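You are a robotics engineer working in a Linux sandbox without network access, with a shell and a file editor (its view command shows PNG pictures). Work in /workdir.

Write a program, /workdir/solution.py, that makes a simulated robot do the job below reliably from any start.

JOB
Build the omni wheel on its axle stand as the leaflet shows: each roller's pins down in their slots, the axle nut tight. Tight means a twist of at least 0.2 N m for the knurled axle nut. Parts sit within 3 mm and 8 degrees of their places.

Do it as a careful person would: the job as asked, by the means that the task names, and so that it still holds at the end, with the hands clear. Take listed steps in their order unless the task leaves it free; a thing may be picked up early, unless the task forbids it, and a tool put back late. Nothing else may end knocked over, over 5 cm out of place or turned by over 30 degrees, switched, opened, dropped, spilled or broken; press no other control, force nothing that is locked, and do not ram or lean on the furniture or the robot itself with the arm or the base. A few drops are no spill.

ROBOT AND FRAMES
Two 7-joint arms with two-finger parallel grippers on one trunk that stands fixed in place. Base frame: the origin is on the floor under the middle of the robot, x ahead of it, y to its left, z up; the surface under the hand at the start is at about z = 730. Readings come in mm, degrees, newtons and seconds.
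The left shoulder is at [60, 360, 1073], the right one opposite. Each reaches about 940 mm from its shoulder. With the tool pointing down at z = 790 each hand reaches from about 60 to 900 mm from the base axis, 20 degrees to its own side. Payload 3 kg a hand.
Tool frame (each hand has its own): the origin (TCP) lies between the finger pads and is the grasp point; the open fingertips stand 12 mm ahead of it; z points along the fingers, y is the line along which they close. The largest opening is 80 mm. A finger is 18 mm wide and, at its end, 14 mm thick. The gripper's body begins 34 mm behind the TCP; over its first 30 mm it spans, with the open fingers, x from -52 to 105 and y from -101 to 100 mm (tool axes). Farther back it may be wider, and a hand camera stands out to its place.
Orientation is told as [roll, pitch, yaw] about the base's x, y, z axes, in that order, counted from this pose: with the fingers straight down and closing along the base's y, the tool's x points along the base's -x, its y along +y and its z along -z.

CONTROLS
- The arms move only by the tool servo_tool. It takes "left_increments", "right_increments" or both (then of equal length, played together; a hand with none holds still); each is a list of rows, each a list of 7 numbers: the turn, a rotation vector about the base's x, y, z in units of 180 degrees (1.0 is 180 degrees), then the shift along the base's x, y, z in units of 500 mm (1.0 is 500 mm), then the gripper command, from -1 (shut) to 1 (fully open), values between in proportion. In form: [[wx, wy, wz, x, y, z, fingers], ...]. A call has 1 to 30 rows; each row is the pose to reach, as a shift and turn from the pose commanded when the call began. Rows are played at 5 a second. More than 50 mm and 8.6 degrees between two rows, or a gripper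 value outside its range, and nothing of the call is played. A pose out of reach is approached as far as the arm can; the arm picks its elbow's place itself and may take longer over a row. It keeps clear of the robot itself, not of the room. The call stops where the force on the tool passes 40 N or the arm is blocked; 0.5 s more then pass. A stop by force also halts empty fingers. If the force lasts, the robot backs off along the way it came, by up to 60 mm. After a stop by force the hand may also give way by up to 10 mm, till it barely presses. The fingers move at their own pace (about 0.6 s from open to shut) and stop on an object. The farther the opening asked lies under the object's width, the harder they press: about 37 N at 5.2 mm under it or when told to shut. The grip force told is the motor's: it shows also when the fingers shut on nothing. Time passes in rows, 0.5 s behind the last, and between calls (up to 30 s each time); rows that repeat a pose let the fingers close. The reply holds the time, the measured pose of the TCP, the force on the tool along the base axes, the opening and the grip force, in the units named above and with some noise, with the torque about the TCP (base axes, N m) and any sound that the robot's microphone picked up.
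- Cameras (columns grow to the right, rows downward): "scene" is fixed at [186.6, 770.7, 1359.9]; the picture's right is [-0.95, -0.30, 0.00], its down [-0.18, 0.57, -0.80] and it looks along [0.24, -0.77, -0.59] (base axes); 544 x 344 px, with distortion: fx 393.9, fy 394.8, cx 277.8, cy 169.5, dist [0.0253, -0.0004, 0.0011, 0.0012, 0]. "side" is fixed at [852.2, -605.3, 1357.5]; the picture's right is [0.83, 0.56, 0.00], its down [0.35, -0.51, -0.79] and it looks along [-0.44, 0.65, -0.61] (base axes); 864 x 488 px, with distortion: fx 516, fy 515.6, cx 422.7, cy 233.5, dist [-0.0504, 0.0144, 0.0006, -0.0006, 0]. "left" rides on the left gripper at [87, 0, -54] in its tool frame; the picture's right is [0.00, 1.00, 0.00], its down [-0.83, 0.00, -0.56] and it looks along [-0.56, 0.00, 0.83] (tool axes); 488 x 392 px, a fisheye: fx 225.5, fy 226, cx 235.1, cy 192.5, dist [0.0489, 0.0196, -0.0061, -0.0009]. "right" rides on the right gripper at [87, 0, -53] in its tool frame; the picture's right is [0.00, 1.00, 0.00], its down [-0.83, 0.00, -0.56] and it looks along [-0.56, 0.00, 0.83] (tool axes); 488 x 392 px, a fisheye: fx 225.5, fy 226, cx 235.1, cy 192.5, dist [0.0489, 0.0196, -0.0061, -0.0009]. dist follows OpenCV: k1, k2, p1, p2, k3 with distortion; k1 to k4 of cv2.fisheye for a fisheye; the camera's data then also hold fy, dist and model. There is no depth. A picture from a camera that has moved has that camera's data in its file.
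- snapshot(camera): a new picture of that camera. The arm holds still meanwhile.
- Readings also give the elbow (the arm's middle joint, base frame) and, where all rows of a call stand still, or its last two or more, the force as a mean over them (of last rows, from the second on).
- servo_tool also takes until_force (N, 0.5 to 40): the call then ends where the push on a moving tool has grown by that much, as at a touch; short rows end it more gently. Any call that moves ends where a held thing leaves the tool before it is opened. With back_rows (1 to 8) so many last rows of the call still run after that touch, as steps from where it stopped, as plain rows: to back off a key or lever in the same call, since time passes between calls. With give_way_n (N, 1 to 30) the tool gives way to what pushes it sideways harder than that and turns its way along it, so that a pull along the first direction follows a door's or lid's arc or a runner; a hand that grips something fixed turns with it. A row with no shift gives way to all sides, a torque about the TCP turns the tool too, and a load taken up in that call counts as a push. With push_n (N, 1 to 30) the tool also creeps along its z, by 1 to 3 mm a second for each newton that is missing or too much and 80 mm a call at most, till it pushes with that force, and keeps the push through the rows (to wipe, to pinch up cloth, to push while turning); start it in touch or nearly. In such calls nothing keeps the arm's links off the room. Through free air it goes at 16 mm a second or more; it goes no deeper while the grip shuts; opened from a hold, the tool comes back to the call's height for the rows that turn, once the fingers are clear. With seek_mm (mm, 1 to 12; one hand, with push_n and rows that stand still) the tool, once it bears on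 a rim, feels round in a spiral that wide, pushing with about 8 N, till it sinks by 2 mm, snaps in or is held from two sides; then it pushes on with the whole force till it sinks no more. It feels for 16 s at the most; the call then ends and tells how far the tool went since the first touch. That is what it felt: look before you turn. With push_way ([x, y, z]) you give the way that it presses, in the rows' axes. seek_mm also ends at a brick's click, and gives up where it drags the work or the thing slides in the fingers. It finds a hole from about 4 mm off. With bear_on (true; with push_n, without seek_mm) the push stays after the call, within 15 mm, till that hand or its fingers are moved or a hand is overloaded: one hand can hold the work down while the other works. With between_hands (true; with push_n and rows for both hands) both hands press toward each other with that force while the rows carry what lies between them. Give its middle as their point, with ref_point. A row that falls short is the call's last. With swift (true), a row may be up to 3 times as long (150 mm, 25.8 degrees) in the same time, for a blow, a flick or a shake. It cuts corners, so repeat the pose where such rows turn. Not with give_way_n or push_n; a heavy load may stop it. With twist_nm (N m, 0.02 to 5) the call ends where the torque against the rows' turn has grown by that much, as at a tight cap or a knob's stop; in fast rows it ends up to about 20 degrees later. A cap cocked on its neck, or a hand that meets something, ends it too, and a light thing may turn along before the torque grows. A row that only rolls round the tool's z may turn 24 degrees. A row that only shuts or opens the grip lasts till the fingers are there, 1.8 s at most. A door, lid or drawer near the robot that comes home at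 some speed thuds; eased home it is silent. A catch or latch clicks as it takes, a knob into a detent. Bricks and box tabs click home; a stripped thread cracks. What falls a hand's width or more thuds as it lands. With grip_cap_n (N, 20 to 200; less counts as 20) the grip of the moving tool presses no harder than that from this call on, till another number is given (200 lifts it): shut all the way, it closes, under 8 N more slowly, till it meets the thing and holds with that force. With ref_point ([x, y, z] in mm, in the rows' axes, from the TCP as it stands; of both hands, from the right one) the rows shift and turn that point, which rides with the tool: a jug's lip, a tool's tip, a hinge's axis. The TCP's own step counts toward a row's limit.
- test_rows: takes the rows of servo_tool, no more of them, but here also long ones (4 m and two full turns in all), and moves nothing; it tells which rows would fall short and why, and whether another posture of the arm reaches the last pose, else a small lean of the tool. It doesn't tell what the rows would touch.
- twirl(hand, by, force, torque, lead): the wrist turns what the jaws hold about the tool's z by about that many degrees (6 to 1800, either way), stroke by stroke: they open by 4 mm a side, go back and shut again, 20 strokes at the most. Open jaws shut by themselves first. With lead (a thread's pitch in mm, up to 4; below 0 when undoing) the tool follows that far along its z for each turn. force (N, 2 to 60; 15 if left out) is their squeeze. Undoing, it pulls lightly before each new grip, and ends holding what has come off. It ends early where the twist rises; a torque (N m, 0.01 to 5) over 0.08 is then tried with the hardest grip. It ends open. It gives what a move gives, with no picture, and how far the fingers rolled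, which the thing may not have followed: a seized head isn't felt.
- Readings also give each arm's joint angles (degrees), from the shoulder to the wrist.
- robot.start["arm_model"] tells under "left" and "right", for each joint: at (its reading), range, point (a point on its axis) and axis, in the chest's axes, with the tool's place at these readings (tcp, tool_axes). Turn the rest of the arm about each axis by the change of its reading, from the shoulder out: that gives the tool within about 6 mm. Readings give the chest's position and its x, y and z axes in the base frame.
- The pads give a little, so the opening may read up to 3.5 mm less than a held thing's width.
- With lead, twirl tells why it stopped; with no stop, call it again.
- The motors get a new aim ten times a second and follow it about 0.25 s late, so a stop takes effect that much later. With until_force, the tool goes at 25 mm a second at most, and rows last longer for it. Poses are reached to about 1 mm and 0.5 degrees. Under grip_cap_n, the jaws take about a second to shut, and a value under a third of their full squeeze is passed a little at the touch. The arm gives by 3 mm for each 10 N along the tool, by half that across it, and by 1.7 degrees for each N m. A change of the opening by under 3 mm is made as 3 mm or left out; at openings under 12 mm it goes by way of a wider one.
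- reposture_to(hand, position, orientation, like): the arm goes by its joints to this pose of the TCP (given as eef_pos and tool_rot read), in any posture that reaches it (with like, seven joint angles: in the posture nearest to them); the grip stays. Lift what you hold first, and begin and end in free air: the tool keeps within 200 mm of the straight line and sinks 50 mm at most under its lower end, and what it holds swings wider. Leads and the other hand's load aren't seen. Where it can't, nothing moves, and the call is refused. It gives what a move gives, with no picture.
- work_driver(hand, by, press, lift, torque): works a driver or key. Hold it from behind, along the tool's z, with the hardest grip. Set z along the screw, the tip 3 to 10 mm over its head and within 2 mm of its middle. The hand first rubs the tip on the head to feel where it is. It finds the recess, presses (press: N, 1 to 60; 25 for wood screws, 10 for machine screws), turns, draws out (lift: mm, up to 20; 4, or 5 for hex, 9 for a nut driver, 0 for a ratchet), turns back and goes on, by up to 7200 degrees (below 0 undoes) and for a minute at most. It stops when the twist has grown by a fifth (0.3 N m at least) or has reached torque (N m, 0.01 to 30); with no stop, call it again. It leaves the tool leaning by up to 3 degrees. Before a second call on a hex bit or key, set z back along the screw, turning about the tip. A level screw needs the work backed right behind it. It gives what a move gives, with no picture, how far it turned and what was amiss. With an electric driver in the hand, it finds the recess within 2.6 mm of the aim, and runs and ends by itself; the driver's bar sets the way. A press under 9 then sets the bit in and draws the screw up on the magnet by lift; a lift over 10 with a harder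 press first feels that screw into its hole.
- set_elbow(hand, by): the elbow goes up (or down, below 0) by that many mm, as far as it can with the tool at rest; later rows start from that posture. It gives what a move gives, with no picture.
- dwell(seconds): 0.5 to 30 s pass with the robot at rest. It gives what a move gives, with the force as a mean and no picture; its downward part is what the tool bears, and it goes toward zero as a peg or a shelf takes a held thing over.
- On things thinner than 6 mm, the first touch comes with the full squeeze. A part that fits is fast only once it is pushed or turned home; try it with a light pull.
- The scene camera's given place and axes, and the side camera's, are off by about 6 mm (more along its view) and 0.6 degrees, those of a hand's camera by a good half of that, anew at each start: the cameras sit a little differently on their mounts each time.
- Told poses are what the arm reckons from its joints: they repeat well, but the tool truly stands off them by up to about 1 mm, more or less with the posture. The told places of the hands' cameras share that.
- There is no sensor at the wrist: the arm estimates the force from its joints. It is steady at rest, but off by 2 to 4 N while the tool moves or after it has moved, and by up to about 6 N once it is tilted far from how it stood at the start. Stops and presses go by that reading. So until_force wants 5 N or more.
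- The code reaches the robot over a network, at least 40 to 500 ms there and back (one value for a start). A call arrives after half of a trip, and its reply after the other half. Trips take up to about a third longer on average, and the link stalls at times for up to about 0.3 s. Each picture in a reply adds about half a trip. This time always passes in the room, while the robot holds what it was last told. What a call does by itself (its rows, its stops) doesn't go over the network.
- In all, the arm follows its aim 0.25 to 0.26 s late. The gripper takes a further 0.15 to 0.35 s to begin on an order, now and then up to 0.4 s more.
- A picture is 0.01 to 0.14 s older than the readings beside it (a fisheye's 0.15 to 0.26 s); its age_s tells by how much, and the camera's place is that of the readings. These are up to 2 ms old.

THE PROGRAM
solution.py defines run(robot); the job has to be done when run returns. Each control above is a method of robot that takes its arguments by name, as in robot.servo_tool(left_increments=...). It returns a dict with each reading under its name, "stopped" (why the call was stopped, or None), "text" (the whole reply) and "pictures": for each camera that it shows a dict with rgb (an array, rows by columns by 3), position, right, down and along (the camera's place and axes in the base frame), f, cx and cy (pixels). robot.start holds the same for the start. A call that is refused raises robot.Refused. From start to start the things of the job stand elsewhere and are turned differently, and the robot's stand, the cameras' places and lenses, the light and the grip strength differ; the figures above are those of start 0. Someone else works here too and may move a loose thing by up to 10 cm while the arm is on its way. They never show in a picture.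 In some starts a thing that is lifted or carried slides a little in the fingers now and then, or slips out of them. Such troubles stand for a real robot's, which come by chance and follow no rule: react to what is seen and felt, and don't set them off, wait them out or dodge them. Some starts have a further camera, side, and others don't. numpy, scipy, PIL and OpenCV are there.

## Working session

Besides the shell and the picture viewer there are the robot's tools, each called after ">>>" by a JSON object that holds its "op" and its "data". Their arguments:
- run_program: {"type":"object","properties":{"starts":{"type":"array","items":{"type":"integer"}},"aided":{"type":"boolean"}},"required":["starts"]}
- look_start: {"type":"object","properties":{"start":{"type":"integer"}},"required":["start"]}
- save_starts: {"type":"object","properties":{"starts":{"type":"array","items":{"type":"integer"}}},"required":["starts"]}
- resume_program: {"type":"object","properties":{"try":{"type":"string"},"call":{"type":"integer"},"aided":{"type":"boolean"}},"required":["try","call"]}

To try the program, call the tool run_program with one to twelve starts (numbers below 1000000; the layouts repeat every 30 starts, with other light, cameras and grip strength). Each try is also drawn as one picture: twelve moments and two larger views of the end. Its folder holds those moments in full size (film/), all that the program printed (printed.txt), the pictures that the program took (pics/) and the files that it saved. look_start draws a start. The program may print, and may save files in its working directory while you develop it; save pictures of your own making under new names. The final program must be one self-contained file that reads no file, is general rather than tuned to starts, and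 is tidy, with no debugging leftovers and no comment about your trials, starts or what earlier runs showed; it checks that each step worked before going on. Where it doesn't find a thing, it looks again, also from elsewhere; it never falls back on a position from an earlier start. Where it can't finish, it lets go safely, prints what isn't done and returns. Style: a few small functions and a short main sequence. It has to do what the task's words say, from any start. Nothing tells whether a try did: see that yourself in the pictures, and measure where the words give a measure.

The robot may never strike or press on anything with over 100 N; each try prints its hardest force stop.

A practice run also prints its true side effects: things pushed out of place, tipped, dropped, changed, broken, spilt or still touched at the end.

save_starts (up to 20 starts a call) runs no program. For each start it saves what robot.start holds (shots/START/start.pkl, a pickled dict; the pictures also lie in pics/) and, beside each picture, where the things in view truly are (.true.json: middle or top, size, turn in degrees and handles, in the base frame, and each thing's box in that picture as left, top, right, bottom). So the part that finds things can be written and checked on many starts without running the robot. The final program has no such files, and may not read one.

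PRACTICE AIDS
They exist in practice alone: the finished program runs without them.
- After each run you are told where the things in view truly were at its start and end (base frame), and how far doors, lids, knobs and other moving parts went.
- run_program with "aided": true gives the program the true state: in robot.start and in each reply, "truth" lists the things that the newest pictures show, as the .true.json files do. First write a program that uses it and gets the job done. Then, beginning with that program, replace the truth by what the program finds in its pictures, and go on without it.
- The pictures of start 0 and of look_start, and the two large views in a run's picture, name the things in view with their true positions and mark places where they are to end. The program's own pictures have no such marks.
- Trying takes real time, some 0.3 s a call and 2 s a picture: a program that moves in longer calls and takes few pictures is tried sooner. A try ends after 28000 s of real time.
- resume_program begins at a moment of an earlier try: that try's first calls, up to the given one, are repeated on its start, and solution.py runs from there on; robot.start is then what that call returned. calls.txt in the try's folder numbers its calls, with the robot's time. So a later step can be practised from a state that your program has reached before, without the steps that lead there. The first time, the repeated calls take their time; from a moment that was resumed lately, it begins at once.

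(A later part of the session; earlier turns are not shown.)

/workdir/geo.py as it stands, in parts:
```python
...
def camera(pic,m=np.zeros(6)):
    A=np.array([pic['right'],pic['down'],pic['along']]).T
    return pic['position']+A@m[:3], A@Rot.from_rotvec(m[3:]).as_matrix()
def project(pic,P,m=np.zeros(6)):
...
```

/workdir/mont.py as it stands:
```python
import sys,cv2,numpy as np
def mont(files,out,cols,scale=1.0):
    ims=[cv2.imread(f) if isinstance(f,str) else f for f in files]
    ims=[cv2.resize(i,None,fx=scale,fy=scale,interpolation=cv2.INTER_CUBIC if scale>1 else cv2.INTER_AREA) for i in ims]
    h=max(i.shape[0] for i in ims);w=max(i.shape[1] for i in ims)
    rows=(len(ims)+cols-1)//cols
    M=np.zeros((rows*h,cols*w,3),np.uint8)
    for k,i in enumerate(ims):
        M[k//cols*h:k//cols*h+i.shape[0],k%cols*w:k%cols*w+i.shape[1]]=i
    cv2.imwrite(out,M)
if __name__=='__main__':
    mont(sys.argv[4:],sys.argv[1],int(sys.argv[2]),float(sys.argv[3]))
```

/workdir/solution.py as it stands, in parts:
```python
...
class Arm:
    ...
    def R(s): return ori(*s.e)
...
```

View /workdir/v/a.jpg

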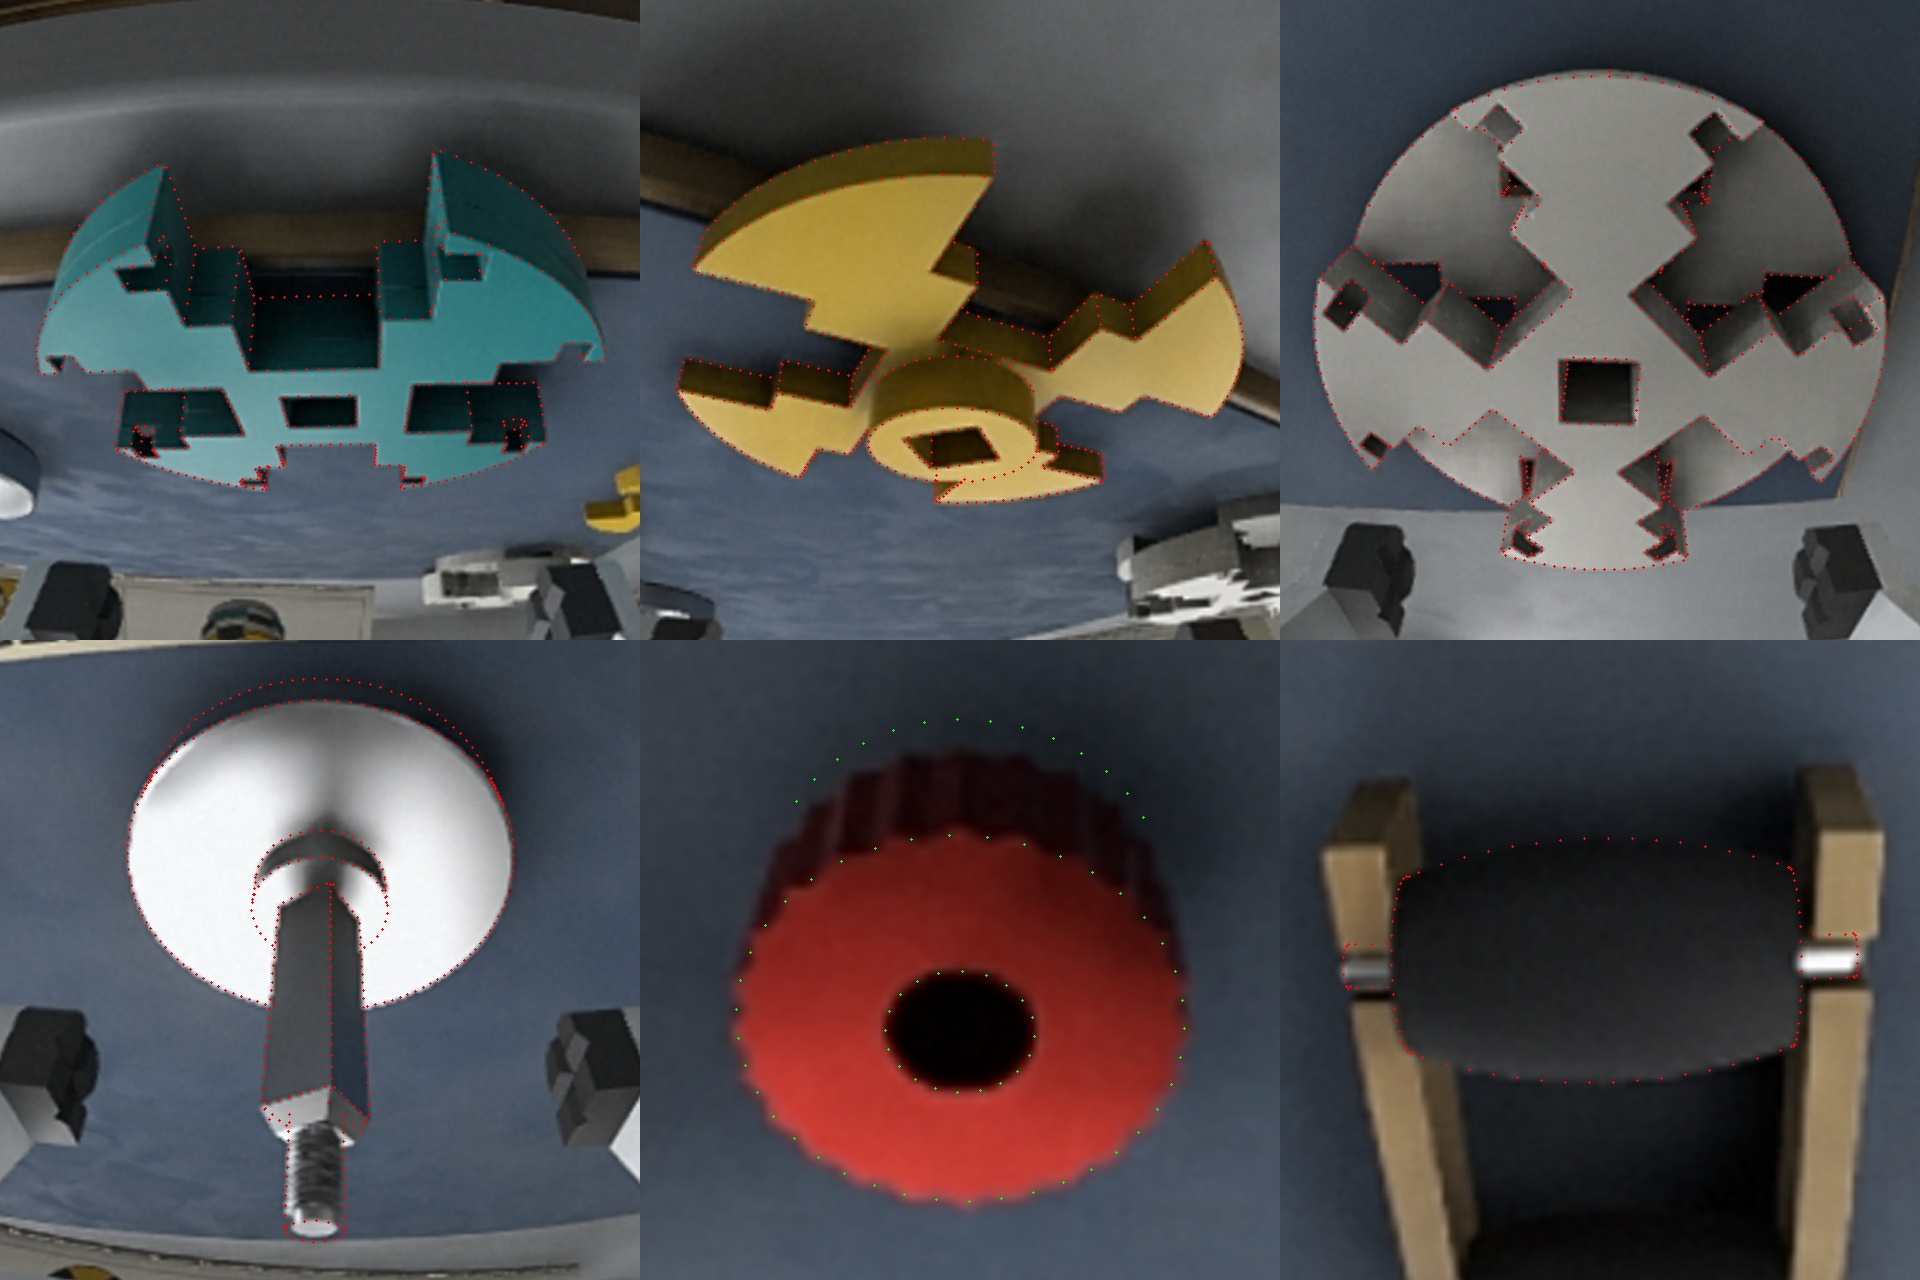

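```bash
cd /workdir; mkdir -p src; cat > src/a_geom.py <<'E'
"""Builds the omni wheel: carrier, four rollers, double carrier, four rollers, cover, nut.

Poses are 4 x 4 matrices in mm. A hand's own frame has z up when the fingers point down, the
fingers closing along y and the camera on the -x side. Every part is measured by fitting the
edges of its model to the pictures of a hand camera, where it lies, in the fingers and in place.
"""
import cv2
import numpy as np
from numpy.linalg import inv, norm
from scipy.spatial.transform import Rotation

TABLE, BOARD = 730.0, 742.0     # heights of the two surfaces
TIP = 12.0                      # the fingertips stand this far under the TCP


class Failed(Exception):
    """A step can't be finished."""


# ---------------------------------------------------------------- geometry

def pose(at=(0, 0, 0), yaw=0.0, pitch=0.0, roll=0.0):
    T = np.eye(4)
    T[:3, :3] = Rotation.from_euler("xyz", [roll, pitch, yaw], degrees=True).as_matrix()
    T[:3, 3] = at
    return T


def nudged(T, shift=(0, 0, 0), turn=(0, 0, 0)):
    """T shifted, and turned about its own origin, in the axes that it is given in."""
    T = T.copy()
    T[:3, :3] = Rotation.from_rotvec(turn, degrees=True).as_matrix() @ T[:3, :3]
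    T[:3, 3] += shift
    return T


def raised(T, by):
    return nudged(T, (0, 0, by))


def between(A, B):
    """The shift and the turn (degrees) that take A to B, as six numbers."""
    return np.r_[B[:3, 3] - A[:3, 3], Rotation.from_matrix(B[:3, :3] @ A[:3, :3].T).as_rotvec(degrees=True)]


def carry(T, points):
    return points @ T[:3, :3].T + T[:3, 3]


def unit(v):
    return v / (norm(v, axis=-1, keepdims=True) + 1e-9)


def heading(v):
    return np.degrees(np.arctan2(v[1], v[0]))


def tilt(T):
    return np.degrees(np.arccos(np.clip(T[2, 2], -1, 1)))


def wrap(angle, period=360.0):
    return (angle + period / 2) % period - period / 2


E
cat > src/b_shapes.py <<'E'
# ---------------------------------------------------------------- models of the parts

def circle(radius):
    a = np.linspace(0, 2 * np.pi, max(14, int(3 * radius)), endpoint=False)
    return radius * np.c_[np.cos(a), np.sin(a)]


def box(x0, x1, y0, y1):
    return np.array([(x0, y0), (x1, y0), (x1, y1), (x0, y1)], float)


def spokes(yaw, slots=False):
    """A plate's outline: four stepped notches, the first of them towards yaw."""
    side = [(15.5, 10), (28.6, 10), (28.6, 16.75)]
    if slots:
        side += [(37.15, 16.75), (37.15, 22.1), (41.85, 22.1), (41.85, 16.75)]
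    a = np.radians(np.linspace(20.1, 69.9, 20))
    quarter = np.vstack([side, 48.72 * np.c_[np.cos(a), np.sin(a)], np.array(side)[::-1, ::-1]])
    return np.vstack([quarter @ pose(yaw=yaw + 90 * k)[:2, :2].T for k in range(4)])


def is_corner(before, point, after):
    return unit(point - before) @ unit(after - point) < 0.8


class Shape:
    """A solid of prisms (outlines, bottom, top) and a turned profile (radius, z), with its edges."""

    def __init__(self, prisms=(), profile=(), lines=()):
        self.layers, self.profile, lines = [], np.array(profile, float), list(lines)
        for rings, bottom, top in prisms:
            mask = np.zeros((1024, 1024), np.uint8)
            cv2.fillPoly(mask, [np.int32((ring * 4 + 512) * 16) for ring in rings], 1, shift=4)
            self.layers.append((mask > 0, bottom, top))
            for ring in rings:
                for before, a, b in zip(np.roll(ring, 1, 0), ring, np.roll(ring, -1, 0)):
                    lines += [((*a, z), (*b, z)) for z in (bottom, top)]
                    if is_corner(before, a, b):
                        lines.append(((*a, bottom), (*a, top)))
        for before, (r, z), after in zip(self.profile, self.profile[1:], self.profile[2:]):
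            if is_corner(before, np.array([r, z]), after):
                lines += [((*a, z), (*b, z)) for a, b in zip(circle(r), np.roll(circle(r), 1, 0))]
        points, ways = [], []
        for a, b in np.array(lines, float):
            n = max(1, round(norm(b - a) / 2))
            points += [a + (b - a) * (k + 0.5) / n for k in range(n)]
            ways += [unit(b - a)] * n
        points, ways = np.array(points), np.array(ways)
        u = unit(np.cross(ways, (1e-4, 0, 1)))
        around = [u * np.cos(a) + np.cross(ways, u) * np.sin(a) for a in np.radians(np.arange(22.5, 360, 45))]
        crease = sum(self.contains(points + 0.9 * way).astype(int) for way in around) != 4
        self.points, self.ways = points[crease], ways[crease]

    def contains(self, points):
        x, y, z = np.moveaxis(points, -1, 0)
        inside = np.zeros(z.shape, bool)
        col, row = (np.clip(v * 4 + 512.5, 0, 1023).astype(int) for v in (x, y))
        for mask, bottom, top in self.layers:
            inside |= mask[row, col] & (z > bottom) & (z <= top)
        if len(self.profile):
            inside |= np.hypot(x, y) < np.interp(z, self.profile[:, 1], self.profile[:, 0], 0, 0) - 0.1
        return inside

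    def hides(self, points, eye):
        steps = np.geomspace(1.2, 100, 50)[:, None]
        return self.contains(points[:, None] + unit(eye - points)[:, None] * steps).any(1)

    def edges(self, eye):
        """Points on the creases and silhouettes that are seen from eye, and their directions."""
        points, ways = [self.points], [self.ways]
        for (r0, z0), (r1, z1) in zip(self.profile, self.profile[1:]):
            if z1 - z0 < 1:
                continue
            slope = (r1 - r0) / (z1 - z0)
            z = np.arange(z0 + 0.5, z1, 1.0)
            r = r0 + slope * (z - z0)
            cos = (r + slope * (eye[2] - z)) / (np.hypot(*eye[:2]) + 1e-9)
            r, z, cos = (v[abs(cos) < 1] for v in (r, z, cos))
            for side in (-1, 1):
                a = np.radians(heading(eye)) + side * np.arccos(cos)
                points.append(np.c_[r * np.cos(a), r * np.sin(a), z])
                ways.append(np.c_[slope * np.cos(a), slope * np.sin(a), np.ones(len(a))])
        points, ways = np.vstack(points), np.vstack(ways)
        seen = ~self.hides(points, eye)
        return points[seen], ways[seen]


HOLE, SHAFT = box(-6.37, 6.37, -6.37, 6.37), box(-6, 6, -6, 6)
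BARREL = [(10.15 - 2.65 * (z / 16) ** 2, z) for z in range(-16, 17, 2)]
STAND = Shape([([SHAFT], 20.5, 67)],
              [(0, 0), (42, 0), (42, 11.3), (13.9, 11.3), (13.9, 20.5), (4, 20.5), (4, 85.5), (0, 85.5)],
              [((*corner, 67), (*corner * 0.77, 70)) for corner in SHAFT])
CARRIER = Shape([([spokes(0), HOLE], 0, 8.7), ([spokes(0, True), HOLE], 8.7, 13.9)])
DOUBLE = Shape([([spokes(0), HOLE], 0, 6.9), ([spokes(45), HOLE], 6.9, 15.6), ([spokes(45, True), HOLE], 15.6, 20.8)])
COVER = Shape([([spokes(45), HOLE], 0, 6.8), ([circle(14), HOLE], 6.8, 15.8)])
NUT = Shape(profile=[(0, -7.5), (8, -7.5), (8, -2.5), (12.8, -2.5), (12.8, 7.5), (0, 7.5)],
            lines=[((*a, z), (*b, z)) for z in (-7.5, 7.5) for a, b in zip(circle(4.3), np.roll(circle(4.3), 1, 0))])
ROLLER = Shape(profile=[(0, -21.5), (1.9, -21.5), (1.9, -16), *BARREL, (1.9, 16), (1.9, 21.5), (0, 21.5)])


E
cat > src/c_view.py <<'E'
# ---------------------------------------------------------------- measuring in pictures

class View:
    """A picture of a hand's camera, with the hand's pose and opening at that moment."""

    def __init__(self, picture, hand, gap, mount):
        self.picture, self.hand, self.gap, self.mount = picture, hand, gap, mount
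        self.rgb = cv2.GaussianBlur(picture["rgb"].astype(np.float32), (0, 0), 0.6)
        self.told = np.eye(4)
        self.told[:3] = np.array([picture[k] for k in ("right", "down", "along", "position")]).T

    def camera(self):
        return self.told @ self.mount

    def project(self, points, camera=None):
        """Pixels of points in the base frame, by the fisheye model."""
        q = carry(inv(self.camera() if camera is None else camera), points)
        p, r = self.picture, np.hypot(q[..., 0], q[..., 1]) + 1e-9
        a = np.arctan2(r, q[..., 2])
        scale = a * np.polyval([*p["dist"][::-1], 1], np.minimum(a * a, 2)) / r
        return np.stack([p["f"] * q[..., 0] * scale + p["cx"], p["fy"] * q[..., 1] * scale + p["cy"]], -1)

    def shows(self, points):
        """Which points lie in the picture and aren't hidden by the hand."""
        camera, pixels = self.camera(), self.project(points)
        shown = ((pixels > 4) & (pixels < np.array(self.rgb.shape[1::-1]) - 5)).all(-1)
        shown &= unit(points - camera[:3, 3]) @ camera[:3, 2] > 0.52
        eye = carry(inv(self.hand), camera[:3, 3])
        rays = carry(inv(self.hand), points) - eye
        for x in (-9.5, -3, 3, 9.5):
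            share = (x - eye[0]) / np.maximum(rays[..., 0], 1e-6)
            y, z = abs(eye[1] + share * rays[..., 1]) - self.gap / 2, eye[2] + share * rays[..., 2]
            finger = (z > -TIP - 1) & (y > -1) & (y < 15 + np.maximum(0, z - 3))
            shown &= ~((share < 1) & (finger | (z > 24)))
        return shown

    def sample(self, pixels):
        return cv2.remap(self.rgb, pixels.astype(np.float32), None, cv2.INTER_CUBIC)

    def match(self, shape, T, reach, screens=()):
        """For each visible edge point: the point, its normal, the picture's edge near it, and its strength."""
        eye = self.camera()[:3, 3]
        points, ways = shape.edges(carry(inv(T), eye))
        shown = self.shows(carry(T, points))
        for other, place in screens:
            shown &= ~other.hides(carry(inv(place) @ T, points), carry(inv(place), eye))
        points, ways = points[shown], ways[shown]
        pixels = self.project(carry(T, points))
        along = unit(self.project(carry(T, points + 0.1 * ways)) - pixels)
        normals = along[:, ::-1] * (1, -1)
        if not len(points):
            return points, normals, pixels, np.zeros(0)
        steps = np.arange(-reach - 1, reach + 1.1, 0.5)
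        line = pixels[:, None] + normals[:, None] * steps[:, None]
        left, middle, right = (self.sample(line + side * along[:, None]) for side in (-1, 0, 1))
        mean = (left + middle + right) / 3
        slope = norm(mean[:, 2:] - mean[:, :-2], axis=2)
        before, at, after = slope[:, :-2], slope[:, 1:-1], slope[:, 2:]
        strength = ((at > before) & (at >= after)) * np.maximum(0, at - norm(right - left, axis=2)[:, 2:-2] / 2)
        places = steps[2:-2] + 0.25 * (before - after) / np.minimum(before - 2 * at + after, -1e-6)
        best = np.arange(len(points)), (strength * np.exp(-1.5 * (steps[2:-2] / reach) ** 2)).argmax(1)
        return points, normals, pixels + np.clip(places[best], -reach, reach)[:, None] * normals, strength[best]


def agreement(views, shape, T, screens=()):
    """The share of the model's visible edges that the pictures show in their place."""
    hits = []
    for view in views:
        points, _, found, strength = view.match(shape, T, 2.5, screens)
        hits += list((norm(view.project(carry(T, points)) - found, axis=1) < 0.9) * np.clip(strength / 3 - 0.5, 0, 1))
    return float(np.sum(hits) / max(len(hits), 25))


def fit(views, shape, start, spread, reaches=(7, 5, 3, 2, 2), screens=(), calibrate=False):
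    """The pose near start at which the shape's edges lie on the pictures' edges.

    spread tells how far the pose may be off (three shifts, three turns). With calibrate, the
    camera's seat on the hand is corrected along with it.
    """
    T, mount = start, views[0].mount
    n = 12 if calibrate else 6
    prior = 1 / np.r_[spread, 4, 4, 4, 0.5, 0.5, 0.5][:n] ** 2

    def misfit(step):
        step = np.r_[step, np.zeros(12 - n)]
        place, seat = nudged(T, step[:3], step[3:6]), nudged(mount, step[6:9], step[9:])
        return np.concatenate([((view.project(carry(place, points), view.told @ seat) - found) * normals).sum(1)
                               for view, (points, normals, found, _) in zip(views, matches)])

    for reach in reaches:
        matches = [view.match(shape, T, reach, screens) for view in views]
        trust = np.clip((np.concatenate([m[3] for m in matches]) - 2) / 12, 0, 1) * (2 / reach) ** 2
        step, error = np.zeros(n), misfit(np.zeros(n))
        J = np.array([misfit(1e-3 * way) - error for way in np.eye(n)]).T / 1e-3
        drift = np.r_[between(start, T), between(np.eye(4), mount)][:n]
        for width in np.geomspace(reach, reach / 3, 6):
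            weight = trust / (1 + ((error + J @ step) / width) ** 2) ** 2
            step = -np.linalg.solve(J.T @ (J * weight[:, None]) + np.diag(prior), J.T @ (weight * error) + prior * drift)
        T = nudged(T, step[:3], step[3:6])
        if calibrate:
            mount[:] = nudged(mount, step[6:9], step[9:])
    return T


E
cat > src/x_arm.py <<'E'
import pickle
LOG=[]
def S(T):
    e=Rotation.from_matrix(T[:3,:3]).as_euler('xyz',degrees=True)
    return f"[{T[0,3]:.2f} {T[1,3]:.2f} {T[2,3]:.2f} | r{e[0]:.1f} p{e[1]:.1f} y{e[2]:.1f}]"
def SA(T):
    return f"[{T[0,3]:.2f} {T[1,3]:.2f} {T[2,3]:.2f} | tilt {tilt(T):.1f} head {heading(T[:3,2]):.1f}]"
class Arm:
    def __init__(self, robot, name):
        self.robot, self.name = robot, name
        self.side = 1 if name == "left" else -1
        self.shoulder = np.array([60,360.*self.side])
        self.mount = np.eye(4)
        self.read(robot.start)
        self.aim, self.opening = self.at, self.gap
    def read(self, reply):
        self.reply=reply
        roll, pitch, yaw = reply[self.name + "_tool_rot"]
        self.at = pose(reply[self.name + "_eef_pos"], yaw, pitch, roll)
        self.gap = reply[self.name + "_finger_gap"]
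        self.force = np.array(reply[self.name + "_ft_force"])
    def st(self): return f"{S(self.at)} err {between(self.aim,self.at).round(1)} F {self.force} Tz {self.reply[self.name+'_torque'][2]} gap {self.gap} gf {self.reply[self.name+'_grasp_force']} t {self.reply['time_s']}"+self.extra()
    def extra(self):
        return ' '.join(' !'+l for l in self.reply['text'].split('\n') if not l.startswith(('left_','right_','time_s','chest')) and 'joints allow' not in l)
    def angles(self, T):
        roll, pitch, yaw = Rotation.from_matrix(T[:3, :3]).as_euler("xyz", degrees=True)
        middle = heading(T[:2, 3] - self.shoulder) - 45 * self.side
        return np.array([middle + wrap(yaw - middle), pitch, roll])
    def play(self, poses, **options):
        rows = []
        for T in poses:
            step = between(self.aim, T)
            rows.append([float(v) for v in (*step[3:] / 180, *step[:3] / 500, min(self.opening / 40 - 1,1))])
        reply = self.robot.servo_tool(**{self.name + "_increments": rows}, **options)
        self.read(reply)
        self.aim = poses[-1]
        if reply["stopped"] or norm(between(self.aim,self.at)[:3])>8 or 'push_n' in options:
            print('   STOP',reply['stopped'],self.st())
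            self.aim=self.at
        return reply["stopped"]
    def move(self, T, speed=200.0, hold=0, **options):
        a, b = np.r_[self.aim[:3, 3], self.angles(self.aim)], np.r_[T[:3, 3], self.angles(T)]
        n = int(max(norm((b - a)[:3]) * 5 / speed, norm((b - a)[3:]) / 7.5)) + 1
        poses = [pose(v[:3], *v[3:]) for v in np.linspace(a, b, n + 1)[1:]] + [T] * hold
        for k in range(0, len(poses), 23):
            stopped = self.play(poses[k:k + 23], **options)
            if stopped: return stopped
    def fingers(self, opening, **options):
        self.opening = opening
        self.play([self.aim] * 2, **options)
    def look(self,tag=''):
        r=self.robot.snapshot(camera=self.name); self.truth=r.get('truth')
        LOG.append(dict(tag=tag,pic=r['pictures'][self.name],hand=self.at,gap=self.gap,mount=self.mount,truth=self.truth))
        return View(r["pictures"][self.name], self.at, self.gap, self.mount)
    def tr(self,name,near=None):
        return [(t['centre'],t['yaw'],t['tilt']) for t in self.truth or [] if t['name']==name and (near is None or norm(np.array(t['centre'][:2])-near[:2,3])<25)]
def run(robot):
    try: main(robot)
    finally: pickle.dump(LOG,open('views.pkl','wb'))
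E
cat > exp.py <<'E'
def main(robot):
    L=Arm(robot,'left');R=Arm(robot,'right')
    L.move(pose((300,560,1050)))
    c=np.array([506,-353,737.])
    R.move(pose(c+(0,0,100)))
    for y,p,o in ((0,0,(30,0,22)),(90,0,(0,0,30)),(-60,-15,(-25,0,30))):
        R.move(pose(c,y)@pose(o,0,p),hold=1); R.look('nut')
    R.move(pose((450,-400,850)))
    rng=np.random.default_rng(0)
    for hold,speed in ((0,100),(8,100),(0,15),(8,15)):
        for k in range(3):
            T=pose((450+rng.uniform(-50,50),-200+rng.uniform(-50,50),850),rng.uniform(-20,20))
            R.move(T); a=between(R.aim,R.at).round(1); R.move(raised(T,-15),speed,hold); print(hold,speed,a,between(R.aim,R.at).round(1),R.force)
    for k in range(6):
        R.move(raised(R.aim,-2)); print('step',between(R.aim,R.at).round(1),R.force)
    for p in (0,-20,-30,-40,40,50,60,70):
        R.move(pose((400,-520,850),0,0))
        R.move(pose((400,-520,830),-90 if p<0 else 90,p))
        print(p,R.st())
        R.move(raised(R.aim,-100),25,until_force=6)
        R.move(raised(R.aim,50))
        if p==60: robot.snapshot(camera='side')
E
cat src/a_geom.py src/b_shapes.py src/c_view.py src/x_arm.py exp.py > solution.py; time python3 solution.py
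```

```text
real	0m0.475s
user	0m0.503s
sys	0m0.076s
```

>>> {"op": "run_program", "data": {"starts": [0], "aided": true}}

```text
start 0: the program ran to its end; ended at 201 s after 72 calls; force stops 4, the hardest at 40 N; side effects: none; picture: runs/008_start0/film.png
truly, at the start (base frame, mm): axle stand middle [365.0, 30.0, 785.0], turned 15.0 degrees; roller carrier middle [543.0, 36.0, 749.0], turned -116.0 degrees; double carrier middle [442.0, 336.0, 750.0], turned -45.0 degrees; spoked cover middle [540.0, 168.0, 750.0], turned -172.0 degrees; rubber roller middle [345.0, -139.0, 753.0], turned -91.0 degrees; rubber roller middle [345.0, -181.0, 753.0], turned -91.0 degrees; rubber roller middle [344.0, -223.0, 753.0], turned -91.0 degrees; rubber roller middle [344.0, -265.0, 753.0], turned -91.0 degrees; rubber roller middle [445.0, -140.0, 753.0], turned -91.0 degrees; rubber roller middle [445.0, -182.0, 753.0], turned -91.0 degrees; rubber roller middle [444.0, -224.0, 753.0], turned -91.0 degrees; rubber roller middle [444.0, -266.0, 753.0], turned -91.0 degrees; knurled axle nut middle [506.0, -353.0, 737.0], turned 58.0 degrees; omni wheel leaflet middle [758.0, 142.0, 863.0], turned -86.0 degrees; blue project board middle [422.0, 0.0, 743.0], turned -91.0 degrees
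truly, at the end (base frame, mm): axle stand middle [365.0, 30.0, 785.0], turned 15.0 degrees; roller carrier middle [543.0, 36.0, 749.0], turned -116.0 degrees; double carrier middle [442.0, 336.0, 750.0], turned -45.0 degrees; spoked cover middle [540.0, 168.0, 750.0], turned -172.0 degrees; rubber roller middle [345.0, -139.0, 753.0], turned -91.0 degrees; rubber roller middle [345.0, -181.0, 753.0], turned -91.0 degrees; rubber roller middle [344.0, -223.0, 753.0], turned -91.0 degrees; rubber roller middle [344.0, -265.0, 753.0], turned -91.0 degrees; rubber roller middle [445.0, -140.0, 753.0], turned -91.0 degrees; rubber roller middle [445.0, -182.0, 753.0], turned -91.0 degrees; rubber roller middle [444.0, -224.0, 753.0], turned -91.0 degrees; rubber roller middle [444.0, -266.0, 753.0], turned -91.0 degrees; knurled axle nut middle [506.0, -353.0, 737.0], turned 58.0 degrees; red plug middle [584.0, -710.0, 735.0], turned 90.0 degrees; yellow plug middle [576.0, -766.0, 735.0], turned 90.0 degrees; brown mailer right front ear middle [310.0, 645.0, 731.0], turned to -0.0 degrees (shut 90.0, open 0.0)
truly, parts that move: brown mailer right front ear turns from 90 (shut) to 0 (open) degrees: -0 at the start, -0 to -0 on the way, -0 at the end; brown mailer right inner wall turns from 90 (shut) to 0 (open) degrees: 0 at the start, 0 to 0 on the way, 0 at the end; brown mailer right wall top turns from 90 (shut) to 0 (open) degrees: 0 at the start, 0 to 0 on the way, 0 at the end
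ght hand): the force on the tool passed its limit at 40 N (the readings are from after the stop); the commanded pose is now the measured one [400.30 -520.10 745.40 | r-0.1 p39.6 y89.9] err [ 0.3 -0.1 15.4  0.4 -0.1 -0. ] F [-0.9 -0.4  0.4] Tz 0.0 gap 80.1 gf 0.1 t 152.9 !stops so far: 4, the hardest at 40 N  !stopped in row 20 (right hand): the force on the tool passed its limit at 40 N (the readings are from after the stop); the commanded pose is now the measured one
50 [400.20 -519.60 829.60 | r0.1 p50.0 y90.3] err [ 0.2  0.4 -0.4 -0.   0.1  0.2] F [-1.1 -2.7  0.3] Tz 0.02 gap 80.1 gf 0.0 t 162.0 !stops so far: 4, the hardest at 40 N
   STOP stopped in row 20 (right hand): the force on the tool changed by as much as was asked; the commanded pose now lies on the row's line, as far along as the tool got [400.10 -520.20 744.80 | r0.0 p49.9 y90.0] err [ 0.1 -0.2 14.8  0.1  0.   0. ] F [-2.4 -0.6  0.1] Tz 0.22 gap 80.1 gf 0.1 t 167.1 !stops so far: 4, the hardest at 40 N  !stopped in row 20 (right hand): the force on the tool changed by as much as was asked; the commanded pose now lies on the row's line, as far along as the tool got
60 [398.90 -520.60 829.80 | r0.2 p60.3 y90.2] err [-1.1 -0.6 -0.2 -0.3  0.1  0. ] F [-1.9 -0.5 -0.6] Tz 0.18 gap 80.1 gf 0.1 t 177.5 !stops so far: 4, the hardest at 40 N
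   STOP stopped in row 18 (right hand): the force on the tool changed by as much as was asked; the commanded pose now lies on the row's line, as far along as the tool got [398.70 -520.20 752.80 | r0.2 p60.2 y90.2] err [-1.3 -0.2 22.8 -0.2  0.1  0. ] F [-0.9 -1.5 -0.9] Tz -0.02 gap 80.1 gf 0.0 t 182.3 !stops so far: 4, the hardest at 40 N  !stopped in row 18 (right hand): the force on the tool changed by as much as was asked; the commanded pose now lies on the row's line, as far along as the tool got
70 [399.70 -519.90 829.50 | r0.3 p69.9 y90.2] err [-0.3  0.1 -0.5  0.1  0.1 -0.1] F [-1.7 -0.1  0.2] Tz 0.01 gap 80.1 gf 0.1 t 194.3 !stops so far: 4, the hardest at 40 N
   STOP stopped in row 16 (right hand): the force on the tool changed by as much as was asked; the commanded pose now lies on the row's line, as far along as the tool got [399.80 -519.60 763.20 | r0.3 p69.7 y90.3] err [-0.2  0.4 33.2  0.3  0.1  0. ] F [-1.1 -2.1  0. ] Tz -0.03 gap 80.1 gf 0.1 t 198.6 !stops so far: 4, the hardest at 40 N  !stopped in row 16 (right hand): the force on the tool changed by as much as was asked; the commanded pose now lies on the row's line, as far along as the tool got
```

```bash
cd /workdir; sed 's/ !.*//; s/(right hand): the force on the tool//; s/the commanded pose.*\[\(.*|\)/[\1/' runs/008_start0/printed.txt | cut -c1-200 | head -28; python3 -c "
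import cv2,glob,pickle
from mont import mont
D=pickle.load(open('runs/008_start0/views.pkl','rb'))
mont([D[i]['pic']['rgb'][y-70:y+70,165:305,::-1] for i,y in ((0,195),(1,235),(2,240))],'v/p1.jpg',3,3.5)
"
```

```text
0 100 [ 0.1 -0.6  0.   0.  -0.2 -0. ] [ 0.  -0.7  0.1  0.  -0.2 -0. ] [-0.6 -0.5  2.2]
0 100 [-0.3 -0.4  0.   0.3 -0.2  0.1] [ 0.  -0.6  0.   0.2 -0.1 -0. ] [-1.5 -0.5  0.9]
0 100 [-0.2  0.1  0.   0.2  0.1  0.1] [-0.7 -0.5 -0.5  0.2  0.1  0.1] [-0.3  1.1 -0.3]
8 100 [-0.3  0.4 -0.4  0.1  0.1 -0.3] [-0.6  0.2  0.1  0.2 -0.1 -0.1] [ 0.3 -0.7  0.7]
8 100 [-1.1  0.5 -0.3  0.1  0.   0.2] [-0.2 -0.1  0.4 -0.   0.1  0.1] [0.2 1.1 1.3]
8 100 [ 0.1 -0.  -0.1  0.  -0.2  0. ] [ 0.3 -0.5 -0.7  0.  -0.2  0.1] [-0.3 -1.4  1.3]
0 15 [-0.1 -0.1 -0.2  0.  -0.2 -0. ] [-0.3 -0.5  0.  -0.1 -0.3  0.2] [-0.2  0.6  1.6]
0 15 [-0.3 -0.6 -0.8 -0.2 -0.1 -0.2] [ 0.5 -0.8  0.1 -0.2 -0.1 -0.3] [-1.2 -1.9  0.1]
0 15 [ 0.3 -0.6 -0.7 -0.1 -0.  -0.1] [ 0.1 -0.3 -0.5 -0.   0.1  0. ] [-1.   0.7  2.3]
8 15 [ 0.2  0.1 -0.5  0.   0.  -0. ] [ 0.3 -0.8 -0.6  0.   0.   0.2] [-1.4  2.3 -0.4]
8 15 [-0.3 -0.3 -0.9  0.   0.1 -0.2] [ 0.1 -0.6 -0.5  0.   0.1 -0.1] [1.  0.1 1.4]
8 15 [ 0.2 -0.8 -0.7  0.   0.1 -0. ] [ 0.3 -0.5  0.1  0.1  0.1 -0.2] [-3.1  2.1 -0.2]
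step [ 0.2 -0.4 -0.1  0.1  0.1 -0.1] [-2.   0.7  0.3]
step [ 0.3 -0.7 -0.5  0.1  0.1 -0.2] [1.8 0.4 0.1]
step [ 0.2 -0.1 -0.8  0.   0.1 -0.2] [ 0.9 -0.3  0.1]
step [ 0.2 -0.5 -0.7  0.   0.1 -0.2] [-0.9 -0.8  0.3]
step [ 0.2 -0.5 -0.5  0.1  0.1 -0.2] [-0.1 -1.1  2.5]
step [-0.  -0.2 -0.4  0.1  0.1 -0.2] [ 0.1 -1.7  3.4]
0 [400.40 -520.10 829.70 | r-0.1 p-0.2 y90.0] err [ 0.4 -0.1 -0.3  0.2 -0.1 -0. ] F [ 0.8 -0.3  2.2] Tz 0.06 gap 80.1 gf 0.0 t 91.4
   STOP stopped in row 20  passed its limit at 40 N (the readings are from after the stop); [400.40 -519.50 742.40 | r0.0 p-0.2 y89.8] err [ 0.4  0.5 12.4  0.2 -0.  -0.2] F [-2.4  0.1  1.5] Tz 0.0 gap
-20 [400.30 -520.50 830.20 | r0.1 p-20.0 y-90.3] err [ 0.3 -0.5  0.2 -0.  -0.1 -0.3] F [-1.3 -0.1  0.7] Tz -0.01 gap 80.1 gf 0.0 t 105.0
   STOP stopped in row 20  changed by as much as was asked; [399.90 -519.70 744.70 | r0.1 p-20.0 y-90.2] err [-0.1  0.3 14.7 -0.  -0.1 -0.2] F [0.  0.7 0.2] Tz -0.16 gap 80.1 gf 0.0 t 110.0
-30 [400.10 -520.80 830.00 | r-0.2 p-29.9 y-90.0] err [ 0.1 -0.8  0.   0.1  0.2 -0.1] F [-1.  -0.4  0.5] Tz 0.06 gap 80.1 gf 0.0 t 118.9
   STOP stopped in row 20  passed its limit at 40 N (the readings are from after the stop); [400.70 -521.10 745.50 | r-0.2 p-30.0 y-89.6] err [ 0.7 -1.1 15.5 -0.   0.2  0.3] F [ 0.1 -3.1 -0.1] Tz 0.08
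-40 [400.20 -519.60 830.40 | r0.5 p-40.1 y-90.5] err [ 0.2  0.4  0.4 -0.1 -0.4 -0.2] F [-2.3 -1.2 -0.4] Tz 0.12 gap 80.1 gf 0.1 t 134.2
   STOP stopped in row 18  passed its limit at 40 N (the readings are from after the stop); [399.70 -519.60 753.50 | r0.2 p-39.8 y-90.1] err [-0.3  0.4 23.5  0.2 -0.2  0. ] F [-0.5  0.1  1. ] Tz -0.02
40 [399.90 -519.70 830.50 | r0.0 p39.7 y90.1] err [-0.1  0.3  0.5  0.3  0.   0.1] F [-1.9 -2.1 -0.1] Tz 0.14 gap 80.1 gf 0.1 t 147.9
   STOP stopped in row 20  passed its limit at 40 N (the readings are from after the stop); [400.30 -520.10 745.40 | r-0.1 p39.6 y89.9] err [ 0.3 -0.1 15.4  0.4 -0.1 -0. ] F [-0.9 -0.4  0.4] Tz 0.0 ga
```

View /workdir/v/p1.jpg

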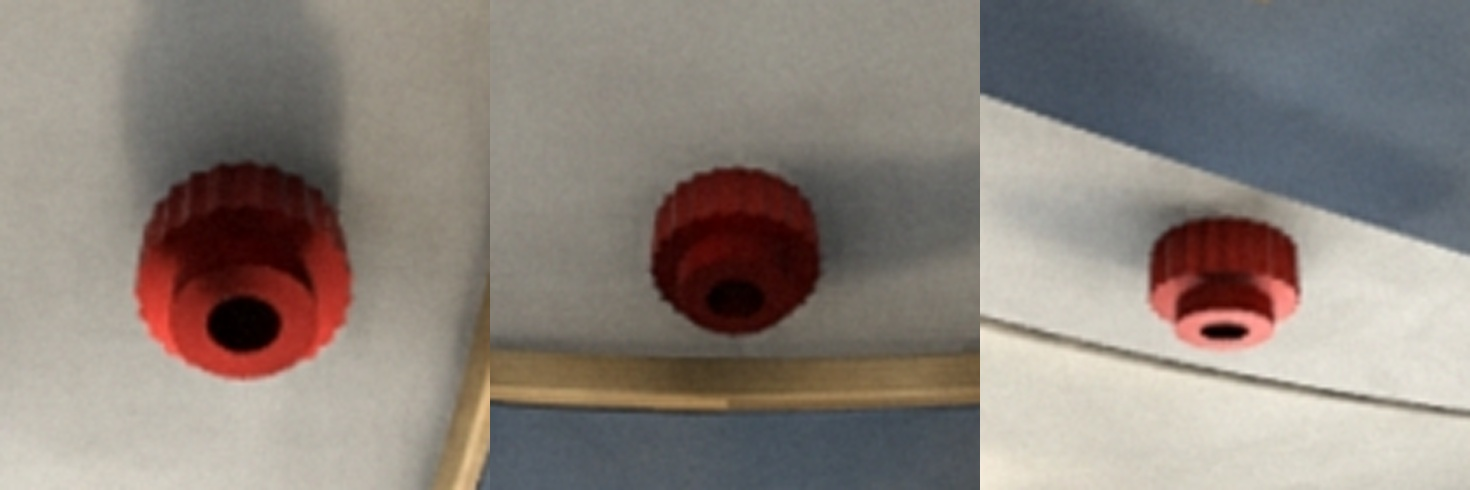

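```bash
cd /workdir; sed -i "s/('left_','right_','time_s','chest')/('left_','right_','time_s','chest','stop')/; s/print('   STOP',reply\['stopped'\],self.st())/print('   STOP',str(reply['stopped'])[:90],self.st())/" src/x_arm.py
cat > src/x_util.py <<'E'
FLAT=(5,5,2,1,1,10)
FREE=(5,5,5,10,10,10)
def settle(A,T,tol=.3,n=4):
    for k in range(n):
        e=between(A.at,T)
        if norm(e[:2])<tol: break
        A.move(nudged(A.aim,(.7*e[0],.7*e[1],0)))
    print('   settle',k,between(T,A.at).round(2))
def inhand(A,shape,G,spread=(3,1,3,3,3,3),tag=''):
    v=A.look('held '+tag);T=fit([v],shape,A.at@G,spread)
    print('  held',S(inv(A.at)@T) if shape is not ROLLER else SA(inv(A.at)@T),round(agreement([v],shape,T),2),'gap',A.gap)
    return inv(A.at)@T
def measure(A,shape,T,yaw,h,spread=FLAT,off=35):
    A.move(pose(T[:3,3],yaw)@pose((off,0,h)),hold=1);v=A.look('m');T=fit([v],shape,T,spread)
    print('  seen',S(T) if shape is not ROLLER else SA(T),round(agreement([v],shape,T),2));return T
def yaw_of(T): return heading(T[:3,0])
def over(A,T,z=880):
    A.move(raised(A.aim,z-A.aim[2,3]));A.move(raised(T,z-T[2,3]))
def plate(A,shape,T,stand,notch,top,depth,seat,width=31):
    y=wrap(yaw_of(T)+notch,90);H=pose(T[:3,3]+(0,0,top-depth+TIP),y)
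    A.opening=42;A.move(raised(H,depth+12));A.move(raised(H,depth+3),40);settle(A,raised(H,depth+3),.5)
    A.move(raised(A.aim,-depth-3),15,until_force=8);print(A.st());A.fingers(width-5);print('grip',A.st())
    G=inv(A.at)@T;A.move(raised(A.aim,30),60);G=inhand(A,shape,G)
    ys=yaw_of(stand)+90*round((yaw_of(T)-y-yaw_of(stand))/90)
    goal=lambda z: pose(stand[:3,3]+(0,0,z),ys)@inv(G)
    over(A,goal(100),goal(100)[2,3]);G=inhand(A,shape,G);A.move(goal(89),40);settle(A,goal(89),.5)
    A.move(raised(A.aim,-28),12,until_force=7);print(A.st())
    z=max(goal(seat)[2,3],stand[2,3]+86-32)
    A.move(raised(A.aim,z-A.aim[2,3]),15,until_force=7);print(A.st());A.look('down')
    A.fingers(38);print('open',A.st());A.move(raised(A.aim,860-A.aim[2,3]),80)
def roller(A,c,ry,C,top,k):
    T=pose(c,ry,90);over(A,pose(c,ry-90),860);A.opening=60
    T=measure(A,ROLLER,T,ry-90,35,(3,3,2,2,2,3),20)
    H=pose(T[:3,3]+(0,0,3+TIP),heading(T[:3,2])-90);A.opening=39
    A.move(raised(H,10));A.move(raised(H,0),10,until_force=6);print('at',A.st());A.look('pre')
    A.fingers(29.5);print('grip',A.st());G=inv(A.at)@T;A.move(raised(A.aim,30),40);G=inhand(A,ROLLER,G)
    P=C@pose(yaw=k)@pose((39.5,0,top-3));y=wrap(yaw_of(P)+45,180)-45
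    H=pose(P[:3,3]+(0,0,3+TIP),y);over(A,H,865);A.move(raised(H,25));G=inhand(A,ROLLER,G)
    H=H@pose((-G[0,3],-G[1,3],0));A.move(raised(H,12),30);settle(A,raised(H,12));A.look('above')
    A.move(raised(A.aim,-12),8,until_force=6);print('down',between(H,A.at).round(1),A.st());A.look('down');A.fingers(38);print('open',A.st())
    A.move(raised(A.aim,20),40);v=A.look('after');T=fit([v],ROLLER,P@pose(roll=90),FREE,screens=[(CARRIER if top<15 else DOUBLE,C)]);print('roller',SA(inv(P)@T),A.tr('rubber roller',P),S(P))
E
cat > exp.py <<'E'
def main(robot):
    L=Arm(robot,'left');R=Arm(robot,'right')
    R.move(pose((300,-560,1050)))
    T=pose((383,133,742),3);over(L,pose(T[:3,3]),900);vs=[]
    for y,h in((-130,50),(-50,90),(30,45)):
        L.move(pose(T[:3,3],y)@pose((35,0,h+14)),hold=1);vs.append(L.look('cal'))
    T=fit(vs,CARRIER,T,FLAT,(9,7,5,3,2,2),calibrate=True);print(S(T),between(np.eye(4),L.mount).round(2),agreement(vs,CARRIER,T))
    St=pose((437,3,742),120);over(L,pose(St[:3,3]));vs=[]
    for y in(-60,-15,20):
        L.move(pose(St[:3,3],y)@pose((10,0,100)),hold=1);vs.append(L.look('stand'))
    St=fit(vs,STAND,St,FLAT);print(S(St),agreement(vs,STAND,St))
    over(L,pose(T[:3,3]))
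    plate(L,CARRIER,T,St,0,14,9,20.5)
    C=measure(L,CARRIER,raised(St,20.5),0,85)
    for k in range(4):
        roller(L,(453+1.4*k,-167-42*k,753),2,C,13.9,90*k)
E
cat src/a_geom.py src/b_shapes.py src/c_view.py src/x_arm.py src/x_util.py exp.py > solution.py
```

```text
(no output)
```

>>> {"op": "run_program", "data": {"starts": [6], "aided": true}}

```text
start 6: the program ran to its end; ended at 178 s after 132 calls; force stops 0; side effects: none; picture: runs/009_start6/film.png
truly, at the start (base frame, mm): axle stand middle [437.0, 3.0, 785.0], turned 120.0 degrees; roller carrier middle [383.0, 133.0, 749.0], turned 3.0 degrees; double carrier middle [620.0, 236.0, 752.0], turned 178.0 degrees; spoked cover middle [475.0, 275.0, 750.0], turned 50.0 degrees; rubber roller middle [453.0, -167.0, 753.0], turned -88.0 degrees; rubber roller middle [455.0, -209.0, 753.0], turned -88.0 degrees; rubber roller middle [456.0, -251.0, 753.0], turned -88.0 degrees; rubber roller middle [457.0, -293.0, 753.0], turned -88.0 degrees; rubber roller middle [553.0, -164.0, 753.0], turned -88.0 degrees; rubber roller middle [555.0, -206.0, 753.0], turned -88.0 degrees; rubber roller middle [556.0, -248.0, 753.0], turned -88.0 degrees; rubber roller middle [557.0, -290.0, 753.0], turned -88.0 degrees; knurled axle nut middle [437.0, -111.0, 749.0], turned 150.0 degrees; blue project board middle [524.0, -24.0, 743.0], turned -88.0 degrees; omni wheel leaflet middle [849.0, -51.0, 863.0], turned -99.0 degrees; servo horn pack middle [570.0, 420.0, 738.0], turned -12.0 degrees
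truly, at the end (base frame, mm): axle stand middle [437.0, 3.0, 785.0], turned 120.0 degrees; roller carrier middle [437.0, 3.0, 771.0], turned 31.0 degrees; double carrier middle [620.0, 236.0, 752.0], turned 178.0 degrees; spoked cover middle [475.0, 275.0, 750.0], turned 50.0 degrees; rubber roller middle [417.0, 37.0, 774.0], turned -59.0 degrees; rubber roller middle [403.0, -17.0, 774.0], turned 31.0 degrees; rubber roller middle [458.0, -30.0, 774.0], turned -59.0 degrees; rubber roller middle [457.0, -293.0, 759.0], turned -83.0 degrees; rubber roller middle [553.0, -164.0, 753.0], turned -88.0 degrees; rubber roller middle [555.0, -206.0, 753.0], turned -88.0 degrees; rubber roller middle [556.0, -248.0, 753.0], turned -88.0 degrees; rubber roller middle [557.0, -290.0, 753.0], turned -88.0 degrees; knurled axle nut middle [437.0, -111.0, 749.0], turned 150.0 degrees; blue project board middle [524.0, -24.0, 743.0], turned -88.0 degrees; omni wheel leaflet middle [849.0, -51.0, 863.0], turned -99.0 degrees; servo horn pack middle [570.0, 420.0, 738.0], turned -12.0 degrees
truly, parts that move: brown mailer right inner wall turns from 90 (shut) to 0 (open) degrees: 0 at the start, 0 to 0 on the way, 0 at the end
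5  -0.02  0.22 -0.07]
down [ 0.1 -0.8  0.7  0.   0.1 -0.2] [403.10 -18.50 790.10 | r0.1 p0.1 y30.8] err [ 0.1 -0.8  0.7  0.   0.1 -0.2] F [ 0.4 -1.2 -1.1] Tz -0.01 gap 31.7 gf 4.5 t 112.2
open [403.10 -18.40 790.20 | r0.1 p0.1 y30.8] err [ 0.1 -0.7  0.8  0.   0.1 -0.2] F [ 0.5 -0.9 -1.4] Tz -0.01 gap 37.8 gf 0.0 t 114.0
roller [3.33 0.77 2.65 | tilt 87.2 head -95.3] [([403.0, -18.0, 774.0], 31.0, 11)] [403.98 -17.10 774.40 | r-0.2 p0.1 y-149.0]
  seen [456.55 -250.57 752.99 | tilt 89.7 head 2.5] 0.71
at [456.70 -251.10 768.70 | r0.0 p0.0 y-87.6] err [ 0.2 -0.5  0.7  0.   0.  -0.1] F [ 1.2  0.2 -0.4] Tz -0.08 gap 38.7 gf 0.1 t 126.2
grip [456.60 -251.00 768.60 | r0.0 p0.0 y-87.6] err [ 0.1 -0.4  0.6  0.   0.  -0.1] F [1.6 0.2 0.2] Tz -0.07 gap 31.7 gf 4.5 t 128.2
  held [0.10 0.22 -15.53 | tilt 89.4 head 90.0] 0.96 gap 31.7
  held [0.29 0.31 -16.06 | tilt 89.4 head 90.1] 0.82 gap 31.7
   settle 3 [-0.16 -0.45  0.08  0.    0.    0.03]
down [ 0.  -0.7  1.   0.   0.   0. ] [457.80 -31.20 790.30 | r0.0 p0.0 y-59.0] err [ 0.  -0.7  1.   0.   0.   0. ] F [1.5 0.4 0.5] Tz -0.17 gap 31.7 gf 4.3 t 143.2
open [457.80 -31.40 789.80 | r0.0 p0.0 y-59.0] err [ 0.  -0.9  0.5  0.   0.   0. ] F [2.  0.7 1.4] Tz -0.22 gap 37.8 gf 0.8 t 145.2
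roller [-0.31 -0.10 -0.90 | tilt 88.9 head -91.6] [([457.0, -30.0, 774.0], -60.0, 11)] [458.17 -30.64 774.32 | r0.1 p0.2 y-59.0]
  seen [458.00 -292.95 752.45 | tilt 89.8 head 2.5] 0.69
at [458.20 -293.40 768.40 | r0.0 p0.0 y-87.5] err [ 0.2 -0.4  1.   0.   0.  -0. ] F [ 0.3 -0.2  1.3] Tz -0.14 gap 38.7 gf 0.1 t 155.8
grip [457.90 -293.60 768.40 | r0.0 p0.0 y-87.5] err [-0.1 -0.6  1.   0.   0.  -0. ] F [ 0.  -1.5  2. ] Tz -0.08 gap 31.7 gf 5.0 t 157.8
  held [-0.61 0.50 -16.56 | tilt 89.1 head 89.6] 0.14 gap 32.0
   STOP stopped in row 1 (left hand): the held thing left the tool; the commanded pose is now the  [457.60 -292.80 805.50 | r-0.1 p0.1 y-87.5] err [ -0.4   0.2 -59.5   0.1   0.1  -0. ] F [ 0.9 -0.3 -1. ] Tz -0.09 gap 29.1 gf 0.1 t 160.7
  held [-0.19 0.41 -15.54 | tilt 89.5 head 90.1] 0.11 gap 29.1
   settle 3 [ 0.01 -0.39  0.53 -0.09 -0.05  0.03]
down [ 0.2 -0.2  0.5 -0.1 -0.1  0. ] [472.30 23.10 790.10 | r-0.1 p-0.0 y31.0] err [ 0.2 -0.3  0.5 -0.1 -0.1  0. ] F [1.2 0.7 1.7] Tz -0.15 gap 29.1 gf 0.0 t 174.5
open [472.30 23.10 790.20 | r-0.1 p-0.0 y31.0] err [ 0.2 -0.3  0.6 -0.1 -0.1  0. ] F [1.2 0.6 1.2] Tz -0.15 gap 38.1 gf 0.2 t 176.4
roller [-1.03 0.19 3.91 | tilt 93.2 head -87.4] [] [471.72 23.55 774.57 | r0.2 p-0.1 y31.0]
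```

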